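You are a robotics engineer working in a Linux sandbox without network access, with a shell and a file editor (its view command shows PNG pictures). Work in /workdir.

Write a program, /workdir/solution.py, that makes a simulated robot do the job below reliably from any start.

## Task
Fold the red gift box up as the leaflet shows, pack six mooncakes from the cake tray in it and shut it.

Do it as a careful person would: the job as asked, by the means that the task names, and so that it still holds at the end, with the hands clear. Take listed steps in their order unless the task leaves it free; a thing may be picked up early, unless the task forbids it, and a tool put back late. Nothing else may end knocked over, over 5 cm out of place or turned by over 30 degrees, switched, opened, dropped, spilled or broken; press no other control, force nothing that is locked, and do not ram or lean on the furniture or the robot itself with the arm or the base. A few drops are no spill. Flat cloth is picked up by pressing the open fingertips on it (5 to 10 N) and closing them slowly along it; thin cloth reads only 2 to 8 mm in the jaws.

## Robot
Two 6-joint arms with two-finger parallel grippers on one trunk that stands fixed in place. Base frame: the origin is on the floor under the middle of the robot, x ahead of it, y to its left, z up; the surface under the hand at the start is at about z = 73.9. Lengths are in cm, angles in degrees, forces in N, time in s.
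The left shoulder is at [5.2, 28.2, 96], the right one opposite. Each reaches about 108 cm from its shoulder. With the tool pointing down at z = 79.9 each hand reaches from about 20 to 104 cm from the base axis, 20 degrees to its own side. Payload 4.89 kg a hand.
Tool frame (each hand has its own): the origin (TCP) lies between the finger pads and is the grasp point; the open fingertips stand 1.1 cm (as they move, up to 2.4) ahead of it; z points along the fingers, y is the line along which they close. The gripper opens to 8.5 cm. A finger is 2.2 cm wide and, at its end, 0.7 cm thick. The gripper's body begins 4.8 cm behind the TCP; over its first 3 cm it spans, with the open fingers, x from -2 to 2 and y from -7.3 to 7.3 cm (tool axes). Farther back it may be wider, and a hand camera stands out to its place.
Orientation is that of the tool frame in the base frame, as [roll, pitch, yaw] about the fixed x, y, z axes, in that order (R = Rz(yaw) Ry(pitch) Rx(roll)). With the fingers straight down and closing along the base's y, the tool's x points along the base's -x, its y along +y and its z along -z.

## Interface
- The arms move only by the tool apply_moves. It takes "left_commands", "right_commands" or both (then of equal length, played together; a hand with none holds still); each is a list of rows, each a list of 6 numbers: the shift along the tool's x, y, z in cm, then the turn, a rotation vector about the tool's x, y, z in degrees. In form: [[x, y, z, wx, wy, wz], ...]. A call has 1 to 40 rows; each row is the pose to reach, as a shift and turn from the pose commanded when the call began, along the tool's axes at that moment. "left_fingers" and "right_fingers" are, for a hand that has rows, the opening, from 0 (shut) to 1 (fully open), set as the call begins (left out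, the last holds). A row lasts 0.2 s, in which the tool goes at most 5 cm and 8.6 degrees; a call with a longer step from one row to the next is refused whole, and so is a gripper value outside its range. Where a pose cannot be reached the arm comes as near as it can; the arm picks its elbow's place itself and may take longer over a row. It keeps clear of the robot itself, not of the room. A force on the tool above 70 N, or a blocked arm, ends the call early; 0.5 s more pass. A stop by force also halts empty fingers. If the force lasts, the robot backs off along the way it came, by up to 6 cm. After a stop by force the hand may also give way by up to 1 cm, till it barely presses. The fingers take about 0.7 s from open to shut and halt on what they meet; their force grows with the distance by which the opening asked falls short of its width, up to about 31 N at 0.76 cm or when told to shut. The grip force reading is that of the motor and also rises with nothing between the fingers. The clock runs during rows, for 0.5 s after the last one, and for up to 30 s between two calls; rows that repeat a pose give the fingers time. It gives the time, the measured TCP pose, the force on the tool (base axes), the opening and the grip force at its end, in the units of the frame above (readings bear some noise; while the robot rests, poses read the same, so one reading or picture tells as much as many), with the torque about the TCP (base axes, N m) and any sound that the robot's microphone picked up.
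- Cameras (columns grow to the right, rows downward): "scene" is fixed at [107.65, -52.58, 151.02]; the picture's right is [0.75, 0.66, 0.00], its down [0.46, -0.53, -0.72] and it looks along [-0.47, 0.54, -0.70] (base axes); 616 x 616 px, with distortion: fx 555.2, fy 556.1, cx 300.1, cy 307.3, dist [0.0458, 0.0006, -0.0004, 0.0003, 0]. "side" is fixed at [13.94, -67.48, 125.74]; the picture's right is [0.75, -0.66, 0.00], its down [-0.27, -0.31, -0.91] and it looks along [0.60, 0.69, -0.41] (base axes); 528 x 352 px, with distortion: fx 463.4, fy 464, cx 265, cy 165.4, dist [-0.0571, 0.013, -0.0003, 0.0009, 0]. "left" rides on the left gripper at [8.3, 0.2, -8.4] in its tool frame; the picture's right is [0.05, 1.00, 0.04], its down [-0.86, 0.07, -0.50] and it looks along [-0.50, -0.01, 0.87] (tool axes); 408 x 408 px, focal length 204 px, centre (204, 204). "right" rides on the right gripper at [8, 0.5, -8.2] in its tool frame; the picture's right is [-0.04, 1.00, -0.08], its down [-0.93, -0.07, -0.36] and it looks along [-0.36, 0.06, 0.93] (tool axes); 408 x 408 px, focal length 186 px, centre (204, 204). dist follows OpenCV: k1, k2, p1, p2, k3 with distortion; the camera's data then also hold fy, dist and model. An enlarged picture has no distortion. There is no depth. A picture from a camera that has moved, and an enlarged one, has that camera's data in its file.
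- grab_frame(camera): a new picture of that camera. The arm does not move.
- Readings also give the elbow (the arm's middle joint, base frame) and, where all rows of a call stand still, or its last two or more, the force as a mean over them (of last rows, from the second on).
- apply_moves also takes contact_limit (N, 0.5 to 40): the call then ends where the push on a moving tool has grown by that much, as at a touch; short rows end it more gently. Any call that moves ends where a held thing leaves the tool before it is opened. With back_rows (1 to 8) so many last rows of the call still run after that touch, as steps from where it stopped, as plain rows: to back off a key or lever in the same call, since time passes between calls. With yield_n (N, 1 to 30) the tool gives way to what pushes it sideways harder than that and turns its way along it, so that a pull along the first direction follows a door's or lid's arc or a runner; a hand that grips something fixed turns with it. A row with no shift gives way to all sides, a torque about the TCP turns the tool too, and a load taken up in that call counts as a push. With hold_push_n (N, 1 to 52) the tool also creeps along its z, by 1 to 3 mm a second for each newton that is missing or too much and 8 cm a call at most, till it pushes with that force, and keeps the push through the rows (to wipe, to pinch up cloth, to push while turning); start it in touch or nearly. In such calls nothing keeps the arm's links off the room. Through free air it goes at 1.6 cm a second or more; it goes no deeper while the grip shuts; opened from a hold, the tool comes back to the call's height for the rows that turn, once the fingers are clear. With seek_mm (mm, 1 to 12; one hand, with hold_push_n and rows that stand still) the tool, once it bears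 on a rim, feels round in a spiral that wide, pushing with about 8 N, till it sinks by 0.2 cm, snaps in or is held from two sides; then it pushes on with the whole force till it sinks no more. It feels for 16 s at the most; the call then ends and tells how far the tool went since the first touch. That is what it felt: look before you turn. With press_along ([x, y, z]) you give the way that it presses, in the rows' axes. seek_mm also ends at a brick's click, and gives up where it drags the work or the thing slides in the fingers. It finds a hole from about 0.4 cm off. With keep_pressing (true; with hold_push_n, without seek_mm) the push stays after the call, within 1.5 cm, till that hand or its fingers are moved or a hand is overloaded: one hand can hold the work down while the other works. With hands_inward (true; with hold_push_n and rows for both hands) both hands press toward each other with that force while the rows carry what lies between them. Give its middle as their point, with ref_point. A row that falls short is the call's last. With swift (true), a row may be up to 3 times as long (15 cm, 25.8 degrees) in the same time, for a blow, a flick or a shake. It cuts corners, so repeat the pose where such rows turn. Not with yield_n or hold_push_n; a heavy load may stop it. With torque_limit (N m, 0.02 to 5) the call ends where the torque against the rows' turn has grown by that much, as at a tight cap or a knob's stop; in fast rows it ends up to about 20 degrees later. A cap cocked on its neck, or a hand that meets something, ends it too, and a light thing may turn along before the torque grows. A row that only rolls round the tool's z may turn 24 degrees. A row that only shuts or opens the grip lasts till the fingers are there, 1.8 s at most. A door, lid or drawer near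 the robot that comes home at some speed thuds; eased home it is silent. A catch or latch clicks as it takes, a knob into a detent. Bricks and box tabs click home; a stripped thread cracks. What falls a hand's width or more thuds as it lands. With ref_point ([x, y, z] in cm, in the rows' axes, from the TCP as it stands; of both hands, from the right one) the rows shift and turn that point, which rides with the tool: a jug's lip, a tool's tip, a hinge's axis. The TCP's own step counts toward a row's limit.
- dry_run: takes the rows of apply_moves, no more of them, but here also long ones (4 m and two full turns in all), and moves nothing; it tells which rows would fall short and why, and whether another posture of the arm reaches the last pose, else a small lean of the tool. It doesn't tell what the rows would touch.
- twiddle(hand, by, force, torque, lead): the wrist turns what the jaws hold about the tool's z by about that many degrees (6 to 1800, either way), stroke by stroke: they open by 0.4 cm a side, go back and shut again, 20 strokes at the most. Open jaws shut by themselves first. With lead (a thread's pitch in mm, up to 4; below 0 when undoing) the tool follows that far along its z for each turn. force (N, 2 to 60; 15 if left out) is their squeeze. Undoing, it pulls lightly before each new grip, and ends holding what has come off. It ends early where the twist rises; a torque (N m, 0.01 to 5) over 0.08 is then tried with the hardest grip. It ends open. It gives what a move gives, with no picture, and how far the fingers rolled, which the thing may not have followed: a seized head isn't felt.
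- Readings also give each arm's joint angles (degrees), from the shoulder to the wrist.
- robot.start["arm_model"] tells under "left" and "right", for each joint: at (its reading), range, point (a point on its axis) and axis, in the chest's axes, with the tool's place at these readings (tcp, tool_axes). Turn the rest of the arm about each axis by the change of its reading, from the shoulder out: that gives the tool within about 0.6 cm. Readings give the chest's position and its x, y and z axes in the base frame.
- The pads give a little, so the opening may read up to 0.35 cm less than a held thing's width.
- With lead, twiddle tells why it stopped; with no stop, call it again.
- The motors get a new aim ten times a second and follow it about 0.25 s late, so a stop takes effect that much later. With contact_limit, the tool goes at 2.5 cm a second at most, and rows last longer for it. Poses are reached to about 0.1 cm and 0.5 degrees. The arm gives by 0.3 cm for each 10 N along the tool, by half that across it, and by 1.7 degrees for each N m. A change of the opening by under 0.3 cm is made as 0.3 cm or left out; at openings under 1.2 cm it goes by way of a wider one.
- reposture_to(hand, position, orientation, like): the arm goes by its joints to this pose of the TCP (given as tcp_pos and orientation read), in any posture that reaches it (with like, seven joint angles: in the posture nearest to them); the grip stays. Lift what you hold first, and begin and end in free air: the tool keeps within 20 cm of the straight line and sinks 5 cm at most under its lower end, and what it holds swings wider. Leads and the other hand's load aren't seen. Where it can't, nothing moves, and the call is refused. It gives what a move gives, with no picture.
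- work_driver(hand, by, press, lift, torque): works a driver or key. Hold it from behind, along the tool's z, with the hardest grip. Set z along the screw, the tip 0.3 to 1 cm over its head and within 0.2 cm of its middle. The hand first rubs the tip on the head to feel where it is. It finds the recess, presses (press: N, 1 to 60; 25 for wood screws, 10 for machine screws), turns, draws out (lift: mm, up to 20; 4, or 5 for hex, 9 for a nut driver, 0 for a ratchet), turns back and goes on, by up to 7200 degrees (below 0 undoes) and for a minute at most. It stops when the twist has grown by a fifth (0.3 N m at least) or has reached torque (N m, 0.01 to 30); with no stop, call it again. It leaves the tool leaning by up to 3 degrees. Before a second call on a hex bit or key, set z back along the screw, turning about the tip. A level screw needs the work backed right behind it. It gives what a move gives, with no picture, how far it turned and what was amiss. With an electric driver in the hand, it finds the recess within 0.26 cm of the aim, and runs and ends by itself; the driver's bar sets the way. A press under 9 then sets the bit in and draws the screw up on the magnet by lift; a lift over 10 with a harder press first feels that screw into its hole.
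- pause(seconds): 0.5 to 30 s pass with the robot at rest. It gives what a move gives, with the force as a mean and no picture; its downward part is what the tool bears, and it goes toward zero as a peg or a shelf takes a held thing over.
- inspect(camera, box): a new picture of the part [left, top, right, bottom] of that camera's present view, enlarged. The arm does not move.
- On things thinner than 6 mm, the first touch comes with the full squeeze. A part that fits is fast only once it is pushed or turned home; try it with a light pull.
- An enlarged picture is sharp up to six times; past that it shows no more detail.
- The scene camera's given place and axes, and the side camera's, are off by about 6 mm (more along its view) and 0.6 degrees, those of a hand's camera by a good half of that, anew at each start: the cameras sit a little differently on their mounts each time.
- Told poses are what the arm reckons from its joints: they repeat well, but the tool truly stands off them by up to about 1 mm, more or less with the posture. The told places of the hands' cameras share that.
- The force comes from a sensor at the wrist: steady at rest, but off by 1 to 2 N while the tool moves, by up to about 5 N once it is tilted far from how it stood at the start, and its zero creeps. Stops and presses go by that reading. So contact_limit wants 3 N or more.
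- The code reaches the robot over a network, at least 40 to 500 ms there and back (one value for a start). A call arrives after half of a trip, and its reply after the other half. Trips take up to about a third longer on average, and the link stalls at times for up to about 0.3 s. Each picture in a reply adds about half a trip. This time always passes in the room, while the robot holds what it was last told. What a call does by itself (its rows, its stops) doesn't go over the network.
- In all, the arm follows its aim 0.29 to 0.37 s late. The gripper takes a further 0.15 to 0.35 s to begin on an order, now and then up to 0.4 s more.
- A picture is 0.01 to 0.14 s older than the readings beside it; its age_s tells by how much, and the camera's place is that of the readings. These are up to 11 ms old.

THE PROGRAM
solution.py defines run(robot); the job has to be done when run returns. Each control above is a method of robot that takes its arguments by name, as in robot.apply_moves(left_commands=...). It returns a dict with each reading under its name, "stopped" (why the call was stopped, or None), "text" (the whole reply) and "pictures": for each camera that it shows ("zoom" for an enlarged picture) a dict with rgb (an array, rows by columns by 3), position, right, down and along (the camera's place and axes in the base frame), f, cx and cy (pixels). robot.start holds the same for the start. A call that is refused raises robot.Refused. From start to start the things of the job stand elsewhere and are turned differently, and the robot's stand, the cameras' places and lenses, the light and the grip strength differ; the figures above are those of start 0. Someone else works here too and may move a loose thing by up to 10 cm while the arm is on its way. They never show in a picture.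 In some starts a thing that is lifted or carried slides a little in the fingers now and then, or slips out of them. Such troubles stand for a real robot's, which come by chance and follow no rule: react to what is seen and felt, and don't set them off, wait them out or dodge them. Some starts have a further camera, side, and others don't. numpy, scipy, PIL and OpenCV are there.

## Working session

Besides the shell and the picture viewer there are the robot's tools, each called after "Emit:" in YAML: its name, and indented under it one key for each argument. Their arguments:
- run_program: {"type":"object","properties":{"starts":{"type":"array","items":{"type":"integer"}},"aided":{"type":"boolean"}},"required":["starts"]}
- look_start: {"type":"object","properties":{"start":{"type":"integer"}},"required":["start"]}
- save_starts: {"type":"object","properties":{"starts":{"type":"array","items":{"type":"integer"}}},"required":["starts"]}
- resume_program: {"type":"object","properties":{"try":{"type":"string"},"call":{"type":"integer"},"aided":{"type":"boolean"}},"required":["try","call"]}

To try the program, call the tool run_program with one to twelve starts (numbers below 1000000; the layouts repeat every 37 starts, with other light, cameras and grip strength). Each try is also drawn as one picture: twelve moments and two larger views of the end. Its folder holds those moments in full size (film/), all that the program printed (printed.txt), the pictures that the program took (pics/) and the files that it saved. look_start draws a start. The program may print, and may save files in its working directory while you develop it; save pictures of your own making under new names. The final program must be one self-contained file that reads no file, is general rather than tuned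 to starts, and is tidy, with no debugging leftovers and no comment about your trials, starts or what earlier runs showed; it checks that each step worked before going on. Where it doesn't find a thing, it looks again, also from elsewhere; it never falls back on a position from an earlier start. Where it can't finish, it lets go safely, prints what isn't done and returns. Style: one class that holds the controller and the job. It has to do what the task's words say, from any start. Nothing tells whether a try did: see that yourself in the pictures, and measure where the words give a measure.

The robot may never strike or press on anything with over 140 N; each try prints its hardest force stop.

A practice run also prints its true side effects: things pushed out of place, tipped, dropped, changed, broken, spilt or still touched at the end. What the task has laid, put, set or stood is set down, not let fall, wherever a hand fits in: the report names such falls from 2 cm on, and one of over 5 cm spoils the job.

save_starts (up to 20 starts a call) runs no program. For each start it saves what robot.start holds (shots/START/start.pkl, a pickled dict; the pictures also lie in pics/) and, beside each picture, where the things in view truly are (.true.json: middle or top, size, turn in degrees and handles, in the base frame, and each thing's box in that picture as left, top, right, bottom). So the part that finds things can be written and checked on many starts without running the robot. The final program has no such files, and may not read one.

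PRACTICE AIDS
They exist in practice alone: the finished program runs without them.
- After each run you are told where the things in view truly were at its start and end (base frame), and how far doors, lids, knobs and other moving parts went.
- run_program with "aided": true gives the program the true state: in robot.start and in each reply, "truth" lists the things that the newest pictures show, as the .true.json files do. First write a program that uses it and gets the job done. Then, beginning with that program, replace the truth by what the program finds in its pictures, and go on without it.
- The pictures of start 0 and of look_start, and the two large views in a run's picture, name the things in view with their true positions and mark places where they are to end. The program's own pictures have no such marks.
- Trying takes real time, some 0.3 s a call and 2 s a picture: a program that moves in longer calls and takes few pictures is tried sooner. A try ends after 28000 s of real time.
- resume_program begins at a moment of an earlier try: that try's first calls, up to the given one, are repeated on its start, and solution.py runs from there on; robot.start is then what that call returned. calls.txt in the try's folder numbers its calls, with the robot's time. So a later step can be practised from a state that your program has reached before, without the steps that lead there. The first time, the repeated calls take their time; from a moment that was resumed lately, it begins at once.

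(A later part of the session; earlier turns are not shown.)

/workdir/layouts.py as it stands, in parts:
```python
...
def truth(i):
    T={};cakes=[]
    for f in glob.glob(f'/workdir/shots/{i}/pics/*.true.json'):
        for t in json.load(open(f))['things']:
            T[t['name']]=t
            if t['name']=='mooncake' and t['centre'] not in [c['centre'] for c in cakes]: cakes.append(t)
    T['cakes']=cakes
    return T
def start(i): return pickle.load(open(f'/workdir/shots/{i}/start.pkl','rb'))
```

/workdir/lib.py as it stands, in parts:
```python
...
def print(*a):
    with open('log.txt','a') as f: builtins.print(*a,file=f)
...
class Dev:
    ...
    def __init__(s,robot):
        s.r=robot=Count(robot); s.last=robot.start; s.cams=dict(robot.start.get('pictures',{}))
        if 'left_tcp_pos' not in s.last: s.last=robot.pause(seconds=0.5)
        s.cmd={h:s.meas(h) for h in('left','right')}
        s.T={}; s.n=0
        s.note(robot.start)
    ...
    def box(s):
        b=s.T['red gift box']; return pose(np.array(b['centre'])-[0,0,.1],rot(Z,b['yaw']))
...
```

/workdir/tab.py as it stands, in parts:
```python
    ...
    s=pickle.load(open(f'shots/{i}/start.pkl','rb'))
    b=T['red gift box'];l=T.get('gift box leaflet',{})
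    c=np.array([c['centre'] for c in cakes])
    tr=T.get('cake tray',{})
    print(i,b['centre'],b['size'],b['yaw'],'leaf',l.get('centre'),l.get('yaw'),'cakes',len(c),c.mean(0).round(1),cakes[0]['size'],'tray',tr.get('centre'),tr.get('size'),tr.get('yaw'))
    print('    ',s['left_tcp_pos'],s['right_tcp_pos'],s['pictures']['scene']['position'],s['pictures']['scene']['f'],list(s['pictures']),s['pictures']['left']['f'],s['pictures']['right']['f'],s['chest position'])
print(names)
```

```bash
cd /workdir && cat old/e5.py old/e6.py old/e7.py; cat t1.py layouts.py show.sh mont.py
```

```text
class M2(M):
    def shift(s):
        s.mv('left',s.cmd['left'],f=3,hold=2); s.mv('left',s.up(s.cmd['left'],15))
        at=lambda y,z:s.tip([0,-6.95+y,z],ori(0),0)
        s.mv('right',at(0,2.6),f=3); s.mv('right',at(0,2.6),f=0,hold=3)
        s.mv('right',[at(0,2.8),at(-10,2.8),at(-10,2.6)],v=1.5); s.mv('right',at(-10,2.6),f=3,hold=2); s.mv('right',at(-10,11))
        s.locate()
    def part(s,x,y):
        s.go(left=s.up(s.cmd['left'],12),right=s.up(s.cmd['right'],12))
        s.mv('right',s.tip([0,3,10],ori(0,(0,-35))))
        s.mv('left',s.tip([x,y,10],ori(0)))
    def lid(s):
        s.part(15,21)
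        s.hook('left',(9.3,21),(1,0),4.47,0,160,(-4,21),ori(0,(0,-35)),0); s.locate()
        s.part(0,32)
        s.hook('left',(0,26.17),(0,1),4.47,-90,160,(0,17),ori(0,(0,-35)),0); s.locate()
    def holdfront(s,T,w):
        G=s.tip([0,-6.95,2.4],ori(0),0)
        s.go(left=s.up(s.cmd['left'],10),right=s.up(s.cmd['right'],10))
        s.go(left=[s.up(T,10),T],right=[s.up(G,10),G],lf=w,rf=3)
        s.mv('right',G,f=0,hold=3); s.rep('grip')
    def push(s,a,c=0):
        A=np.radians(a);R=ori(-90,(0,min(a+15,35)));r=19.05-c
        return s.tip([0,7.2+r*np.cos(A),r*np.sin(A)],R)@pose([1.1,0,np.interp(a,[0,30,60],[0,0.2,1.5])])
    def back(s):
        def at(a):
            A=np.radians(a);b=min(a*.9-25,8);Bb=np.radians(b)
            return s.tip([0,7.2+18.97*np.cos(A)-2*np.sin(Bb),18.97*np.sin(A)+2*np.cos(Bb)],ori(0,(0,-b)))
        s.holdfront(at(0)@pose([0,0,-4]),3); s.mv('left',at(0))
        s.mv('left',at(0),f=0,hold=3); s.rep('pinch')
        s.mv('left',[at(a) for a in range(5,96,5)]); s.frame('scene'); s.rep('lift')
        s.mv('left',[at(a) for a in range(90,29,-5)]); s.rep('down')
        s.mv('left',s.cmd['left'],f=5,hold=3); s.mv('left',s.cmd['left']@pose([0,0,-5]));  s.rep('rel'); s.frame('left'); s.rep('rel')
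        s.mv('left',[s.tip([0,33,18],ori(-90)),s.push(15,-4),s.push(18)],f=0); s.rep('under')
    def onlid(s,b,r=10):
        A=np.radians(b);R=ori(-90,(0,35))
        return s.tip([0,7.2-r*np.sin(A),5.35+r*np.cos(A)],R)@pose([1.1,0,-max(0,2.2*np.tan(np.radians(b-55)))])
    def close(s):
        s.mv('left',[s.push(a) for a in range(25,86,5)]+[s.onlid(0,11.5)],v=2); s.frame('scene'); s.rep('up'); s.mv('left',s.onlid(0,3.5),v=2); s.rep('low')
        for b in(15,30,45):
            s.mv('left',[s.onlid(b-7,3.5+(b-7)/25),s.onlid(b,3.5+b/25)],v=1.5); s.rep(b)
        s.pic()
        s.mv('right',s.cmd['right'],f=3,hold=2); s.mv('right',s.tip([0,-7.5,6.5],ori(0)))
        tk=lambda y,z:s.tip([0,y,z],ori(90,(0,-30)))@pose([1.1,0,0])
        s.mv('right',[s.tip([0,-14,7.5],ori(0)),tk(-12,7.8)],f=0)
        for b in(55,67):
            s.mv('left',[s.onlid(b,5.3+(b-45)/5)],v=1); s.rep(b)
        s.mv('right',tk(-5.7,7.8),v=1); s.rep('tuck'); s.pic()
        s.go(left=s.onlid(77),right=tk(-6.1,6.6),v=.5); s.rep('in')
        s.mv('right',tk(-12,8))
        for b in(84,90):
            s.mv('left',[s.onlid(b)],v=.5,hold=2); s.rep(b)
        print(s.last['text'].split('chest axes')[1])
        s.mv('left',s.up(s.cmd['left'],22)); s.rep('rel'); s.pic()
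def run(robot):
    d=s=M2(robot); d.load('016_start0/ck_lid')
    d.back(); d.ck('back'); d.close(); d.locate()
class M3(M2):
    def pack(s):
        s.mv('right',s.cmd['right'],f=3,hold=2); s.mv('right',s.up(s.cmd['right'],13)); s.locate()
        cakes=list(s.cakes)
        slots=[(x,y) for y in(3,-2.7) for x in(-5.7,0,5.7)]
        while slots:
            s.frame('scene'); c=[c for c in s.cakes if c['centre'][1]<-5][0]; sl=slots[0]
            d=c['size'][0]; foot=c['centre'][2]-c['size'][2]/2
            at=lambda z:pose([*c['centre'][:2],foot+z+2.15],ori(32))
            s.mv('right',[at(9),at(.9)],f=d+1.2)
            w=d-.4; s.mv('right',at(.9),f=w,hold=1)
            s.mv('right',at(8),v=2,hold=2); print('lift',s.last['right_mean force'],s.last['right_finger_force'])
            if s.last['right_finger_force']<1: continue
            slots.pop(0)
            to=lambda z:s.B@pose([*sl,z+2.15],ori(45))
            s.mv('right',[to(8),to(1.15)],v=3,hold=2)
            s.mv('right',to(1.15),f=w+.8,hold=2); s.mv('right',to(9))
        s.mv('right',s.tip([0,-14,8],ori(90,(0,-40))),f=0); s.locate()
def run(robot):
    d=s=M3(robot); d.load('018_start0/ck_back')
    d.pack(); d.ck('pack')
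class M4(M3):
    def close(s):
        tk=lambda y,z,l=35:s.tip([0,y,z],ori(90,(0,-l)))@pose([1.1,0,0])
        s.mv('right',[tk(-9,3.8),tk(-7.35,3.8)],v=1); s.rep('brace')
        s.mv('left',[s.push(a) for a in range(25,86,5)]+[s.onlid(0,11.5)],v=2); s.frame('scene'); s.rep('up'); s.mv('left',s.onlid(0,4.5),v=2); s.rep('low')
        r=lambda b:np.interp(b,[0,45,70,90],[4.5,6.5,9,10])
        for b in(15,30,40,50):
            s.mv('left',[s.onlid(b-5,r(b-5)),s.onlid(b,r(b))],v=1.5); s.rep(b)
        s.pic()
        s.mv('right',[tk(-12,6),tk(-12,12)]); s.rep('away')
        s.mv('left',[s.onlid(b,r(b)) for b in(56,62)],v=1); s.rep(62)
        def fl(b,g,rad=3):
            b,g=np.radians([b,g]); return tk(7.2-13.77*np.sin(b)-rad*np.sin(g)-.08,5.2+13.77*np.cos(b)-rad*np.cos(g))
        s.mv('right',[fl(62,g) for g in range(90,-1,-10)],v=1); s.rep('tuck'); s.pic()
        s.go(left=[s.onlid(b,r(b)) for b in(67,72,77)],right=[fl(b,-3,q) for b,q in((67,3),(72,2.6),(77,1.9))],v=.5); s.rep('in')
        s.mv('right',tk(-13,8)); s.rep('away')
        for b in(84,90):
            s.mv('left',[s.onlid(b,r(b))],v=.5,hold=2); s.rep(b)
        s.mv('left',s.up(s.cmd['left'],15)); s.rep('rel'); s.pic()
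        s.last=s.r.pause(seconds=5); s.locate()
def run(robot):
    d=s=M4(robot); d.load('019_start0/ck_pack')
    d.close()
from core import *
from layouts import *
import time,types
np.set_printoptions(precision=2,suppress=True,linewidth=200)
for i in range(20):
    s=start(i); b=truth(i)['red gift box']
    t=time.time(); p=BoxPacker(types.SimpleNamespace(start=s))
    vs=[v for c,v in p.overviews.items() if c not in HANDS]
    pl=p.search_box(vs[:1]); t1=time.time()-t
    p.table=b['centre'][2]-.07
    vs=list(p.overviews.values())
    p.learn_colours(vs,pl)
    t=time.time(); w,a,e,c=p.fit_box(vs,pl,True)
    tr=np.array([*b['centre'][:2],b['yaw']])
    print(i,pl-tr,w-tr,c.tolist(),{k:np.round(v,2).tolist() for k,v in p.card_red.items() if k in('scene','left')}.values().__repr__()[12:0],np.array([p.card_red.get(k,(0,0)) for k in('scene','left')]).ravel(),round(t1,1),round(time.time()-t,1))
import json,glob,pickle,numpy as np
def truth(i):
    T={};cakes=[]
    for f in glob.glob(f'/workdir/shots/{i}/pics/*.true.json'):
        for t in json.load(open(f))['things']:
            T[t['name']]=t
            if t['name']=='mooncake' and t['centre'] not in [c['centre'] for c in cakes]: cakes.append(t)
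    T['cakes']=cakes
    return T
def start(i): return pickle.load(open(f'/workdir/shots/{i}/start.pkl','rb'))
#!/bin/bash
cd /workdir; date; R=$(ls -d runs/* | tail -1); cut -c1-${W:-230} $R/log.txt | tail -${N:-70}; python mont.py - 'k*.png' ${1:-4} ${2:-408}
import sys,glob,cv2,numpy as np,os
# mont.py [run prefix] pattern cols size
run=sorted(glob.glob('runs/'+sys.argv[1]+'*'))[-1] if sys.argv[1]!='-' else sorted(glob.glob('runs/*'))[-1]
fs=sorted(glob.glob(run+'/'+(sys.argv[2] if len(sys.argv)>2 else 'k*.png')))
cols=int(sys.argv[3]) if len(sys.argv)>3 else 4; S=int(sys.argv[4]) if len(sys.argv)>4 else 408
ims=[]
for f in fs:
    im=cv2.imread(f); k=S/max(im.shape[:2]); im=cv2.resize(im,None,fx=k,fy=k,interpolation=cv2.INTER_AREA if k<1 else cv2.INTER_CUBIC)
    o=np.zeros((S,S,3),np.uint8); o[:im.shape[0],:im.shape[1]]=im[:S,:S]
    o=(255*(o/255.)**0.75).astype(np.uint8)
    cv2.putText(o,os.path.basename(f)[:-4],(4,16),0,.55,(0,255,255),1,cv2.LINE_AA); ims.append(o)
while len(ims)%cols: ims.append(np.zeros((S,S,3),np.uint8))
cv2.imwrite('v/m.png',np.vstack([np.hstack(ims[i:i+cols]) for i in range(0,len(ims),cols)])); print(run,len(fs))
```

```bash
cd /workdir && ls runs | tail -3; ls runs/024_start0 shots/0 shots/0/pics; python - <<'E'
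import cv2,numpy as np,glob
ims=[]
for i in range(20):
    f=glob.glob(f'shots/{i}/pics/*scene.png')[0]
    im=cv2.imread(f); im=cv2.resize(im,(400,400),interpolation=cv2.INTER_AREA); cv2.putText(im,str(i),(4,20),0,.7,(0,255,255),2); ims.append(im)
cv2.imwrite('v/m.png',np.vstack([np.hstack(ims[i:i+5]) for i in range(0,20,5)]))
from layouts import *
T=truth(0)
for k in ('cake tray','gift box leaflet','mooncake','red gift box'): print(T[k])
print([k for k in T])
for i in range(20):
    T=truth(i); print(i,[ (np.round(T[k]['centre'][:2],0).tolist(),round(T[k]['yaw'])) for k in ('red gift box','cake tray','gift box leaflet') if k in T], start(i)['left_tcp_pos'],start(i)['right_tcp_pos'])
E
```

```text
022_start0
023_start0
024_start0
runs/024_start0:
calls.txt
ck_back.pkl
ck_pack.pkl
film
film.png
k00_side.pkl
k00_side.png
k01_scene.pkl
k01_scene.png
k02_side.pkl
k02_side.png
k03_scene.pkl
k03_scene.png
k04_side.pkl
k04_side.png
k05_scene.pkl
k05_scene.png
log.txt
pics
printed.txt
solution.py

shots/0:
pics
start.pkl

shots/0/pics:
000_left.json
000_left.png
000_left.true.json
000_right.json
000_right.png
000_right.true.json
000_scene.json
000_scene.png
000_scene.true.json
000_side.json
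000_side.png
000_side.true.jsonTraceback (most recent call last):
  File "<stdin>", line 9, in <module>
KeyError: 'cake tray'
```

View /workdir/v/m.png

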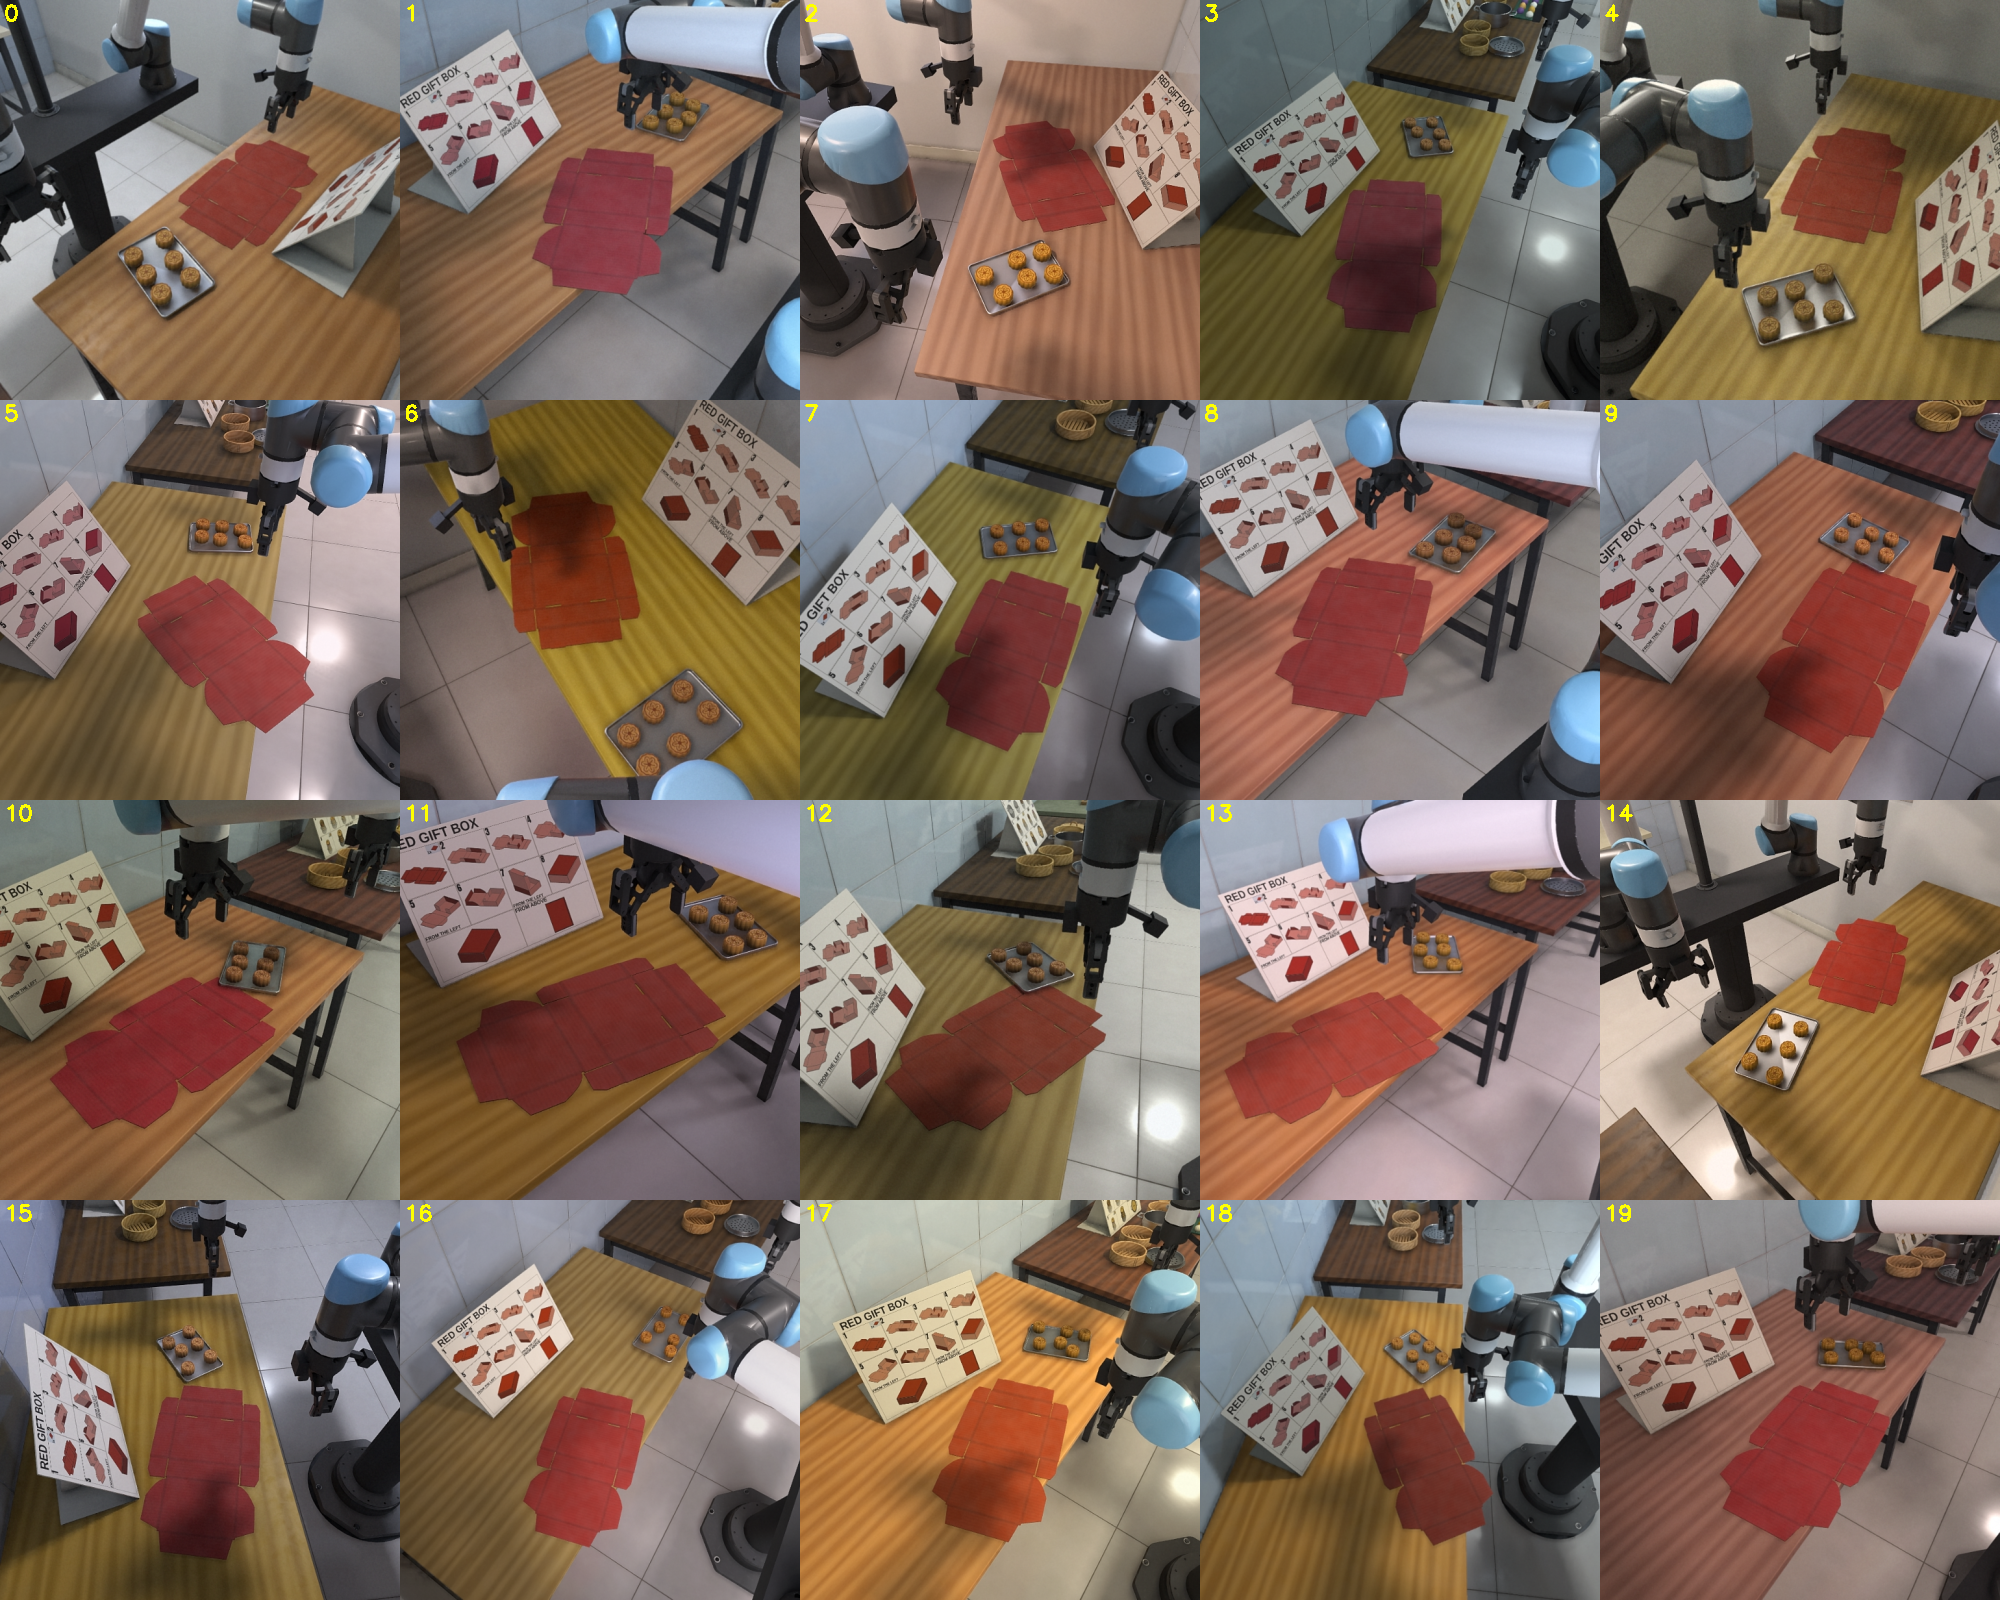

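```bash
cd /workdir && python - <<'E'
import cv2,numpy as np,glob
from layouts import *
for i in range(20):
    T=truth(i); print(i,[ (k[:4],np.round(T[k]['centre'][:2],0).tolist(),round(T[k]['yaw'])) for k in ('red gift box','cake tray','gift box leaflet') if k in T], np.round(np.mean([c['centre'][:2] for c in T['cakes']],0)), np.round(start(i)['left_tcp_pos']),np.round(start(i)['right_tcp_pos']),np.round(start(i)['pictures']['scene']['position']))
print([k for k in T])
for k in ('gift box leaflet','mooncake'): print(T[k])
ims=[]
for i,box in((17,(20,90,340,350)),(19,(0,90,290,350)),(1,(0,30,260,330))):
    im=cv2.imread(f'shots/{i}/pics/000_scene.png')[box[1]:box[3],box[0]:box[2]]
    k=600/im.shape[0]; ims.append(cv2.resize(im,None,fx=k,fy=k,interpolation=cv2.INTER_CUBIC)[:600])
cv2.imwrite('v/m.png',np.hstack(ims))
E
ls v pics
```

```text
0 [('red ', [67.0, 15.0], 3), ('gift', [95.0, 24.0], -89)] [ 68. -19.] [71. 25. 97.] [ 66. -42. 107.] [108. -53. 151.]
1 [('red ', [64.0, 12.0], 30)] [ 71. -26.] [ 54.  14. 102.] [ 57. -45. 107.] [  1.  92. 161.]
2 [('red ', [84.0, 28.0], 30), ('cake', [82.0, -7.0], -49)] [83. -7.] [59. 22. 98.] [ 71. -31. 102.] [ 92. -54. 151.]
3 [('red ', [84.0, 23.0], 21)] [ 91. -19.] [54. 15. 99.] [ 61. -37. 104.] [ 55.  76. 155.]
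4 [('red ', [76.0, 11.0], -7)] [ 71. -29.] [69. 18. 97.] [ 64. -46. 106.] [  83. -103.  170.]
5 [('red ', [80.0, 33.0], 56), ('cake', [88.0, -5.0], 108)] [88. -6.] [ 69.  27. 102.] [ 69. -21.  99.] [ 62.  93. 151.]
6 [('red ', [79.0, 2.0], -28)] [ 73. -40.] [63.  3. 99.] [ 52. -58. 103.] [ 41. -60. 169.]
7 [('red ', [71.0, 2.0], -8)] [ 77. -31.] [ 56.   6. 102.] [ 50. -43. 104.] [ 67.  51. 160.]
8 [('red ', [67.0, 36.0], 38), ('cake', [72.0, 2.0], -164)] [72.  2.] [ 56.  37. 106.] [ 55. -12.  98.] [-12.  94. 164.]
9 [('red ', [71.0, -17.0], -10)] [ 75. -45.] [ 56.  -4. 104.] [ 43. -55. 102.] [ 66.  40. 154.]
10 [('red ', [70.0, 21.0], 1)] [75. -6.] [ 65.  22. 102.] [ 57. -18. 100.] [ 19.  66. 137.]
11 [('red ', [75.0, 16.0], -12)] [ 82. -22.] [ 67.  18. 103.] [ 52. -38. 101.] [ 21.  63. 145.]
12 [('red ', [76.0, 7.0], -37), ('cake', [78.0, -20.0], -140)] [ 79. -20.] [64. 19. 98.] [ 62. -30.  99.] [ 69.  75. 134.]
13 [('red ', [71.0, 13.0], -22)] [ 76. -31.] [64.  8. 99.] [ 66. -45. 104.] [ 25.  66. 138.]
14 [('red ', [66.0, 16.0], 30), ('cake', [74.0, -24.0], 28)] [ 74. -26.] [ 61.  18. 102.] [ 63. -41.  98.] [119. -53. 150.]
15 [('red ', [75.0, 8.0], -12), ('cake', [77.0, -24.0], 25)] [ 77. -25.] [ 54.  15. 101.] [ 68. -38.  97.] [ 81.  57. 161.]
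16 [('red ', [74.0, 26.0], 17), ('cake', [74.0, -26.0], -1)] [ 73. -27.] [ 56.   7. 106.] [ 52. -37. 107.] [ 50.  64. 171.]
17 [('red ', [77.0, 19.0], 19), ('cake', [84.0, -22.0], -70)] [ 84. -23.] [ 52.  21. 101.] [ 62. -36. 102.] [ 46.  69. 155.]
18 [('red ', [69.0, 1.0], 12)] [ 62. -34.] [ 56.   1. 100.] [ 51. -58. 107.] [ 79.  49. 167.]
19 [('red ', [61.0, 38.0], 19)] [78.  7.] [ 60.  39. 107.] [ 55.  -9. 104.] [ 15.  85. 142.]
['red gift box', 'mooncake', 'red gift box inside', 'red gift box back wall', 'red gift box front wall', 'red gift box left side', 'red gift box right side', 'red gift box wall top', 'red gift box left back ear', 'red gift box right back ear', 'red gift box left front ear', 'cakes']
pics:

v:
leaf.png
m.png
scenes.png
top.pngTraceback (most recent call last):
  File "<stdin>", line 6, in <module>
KeyError: 'gift box leaflet'
```

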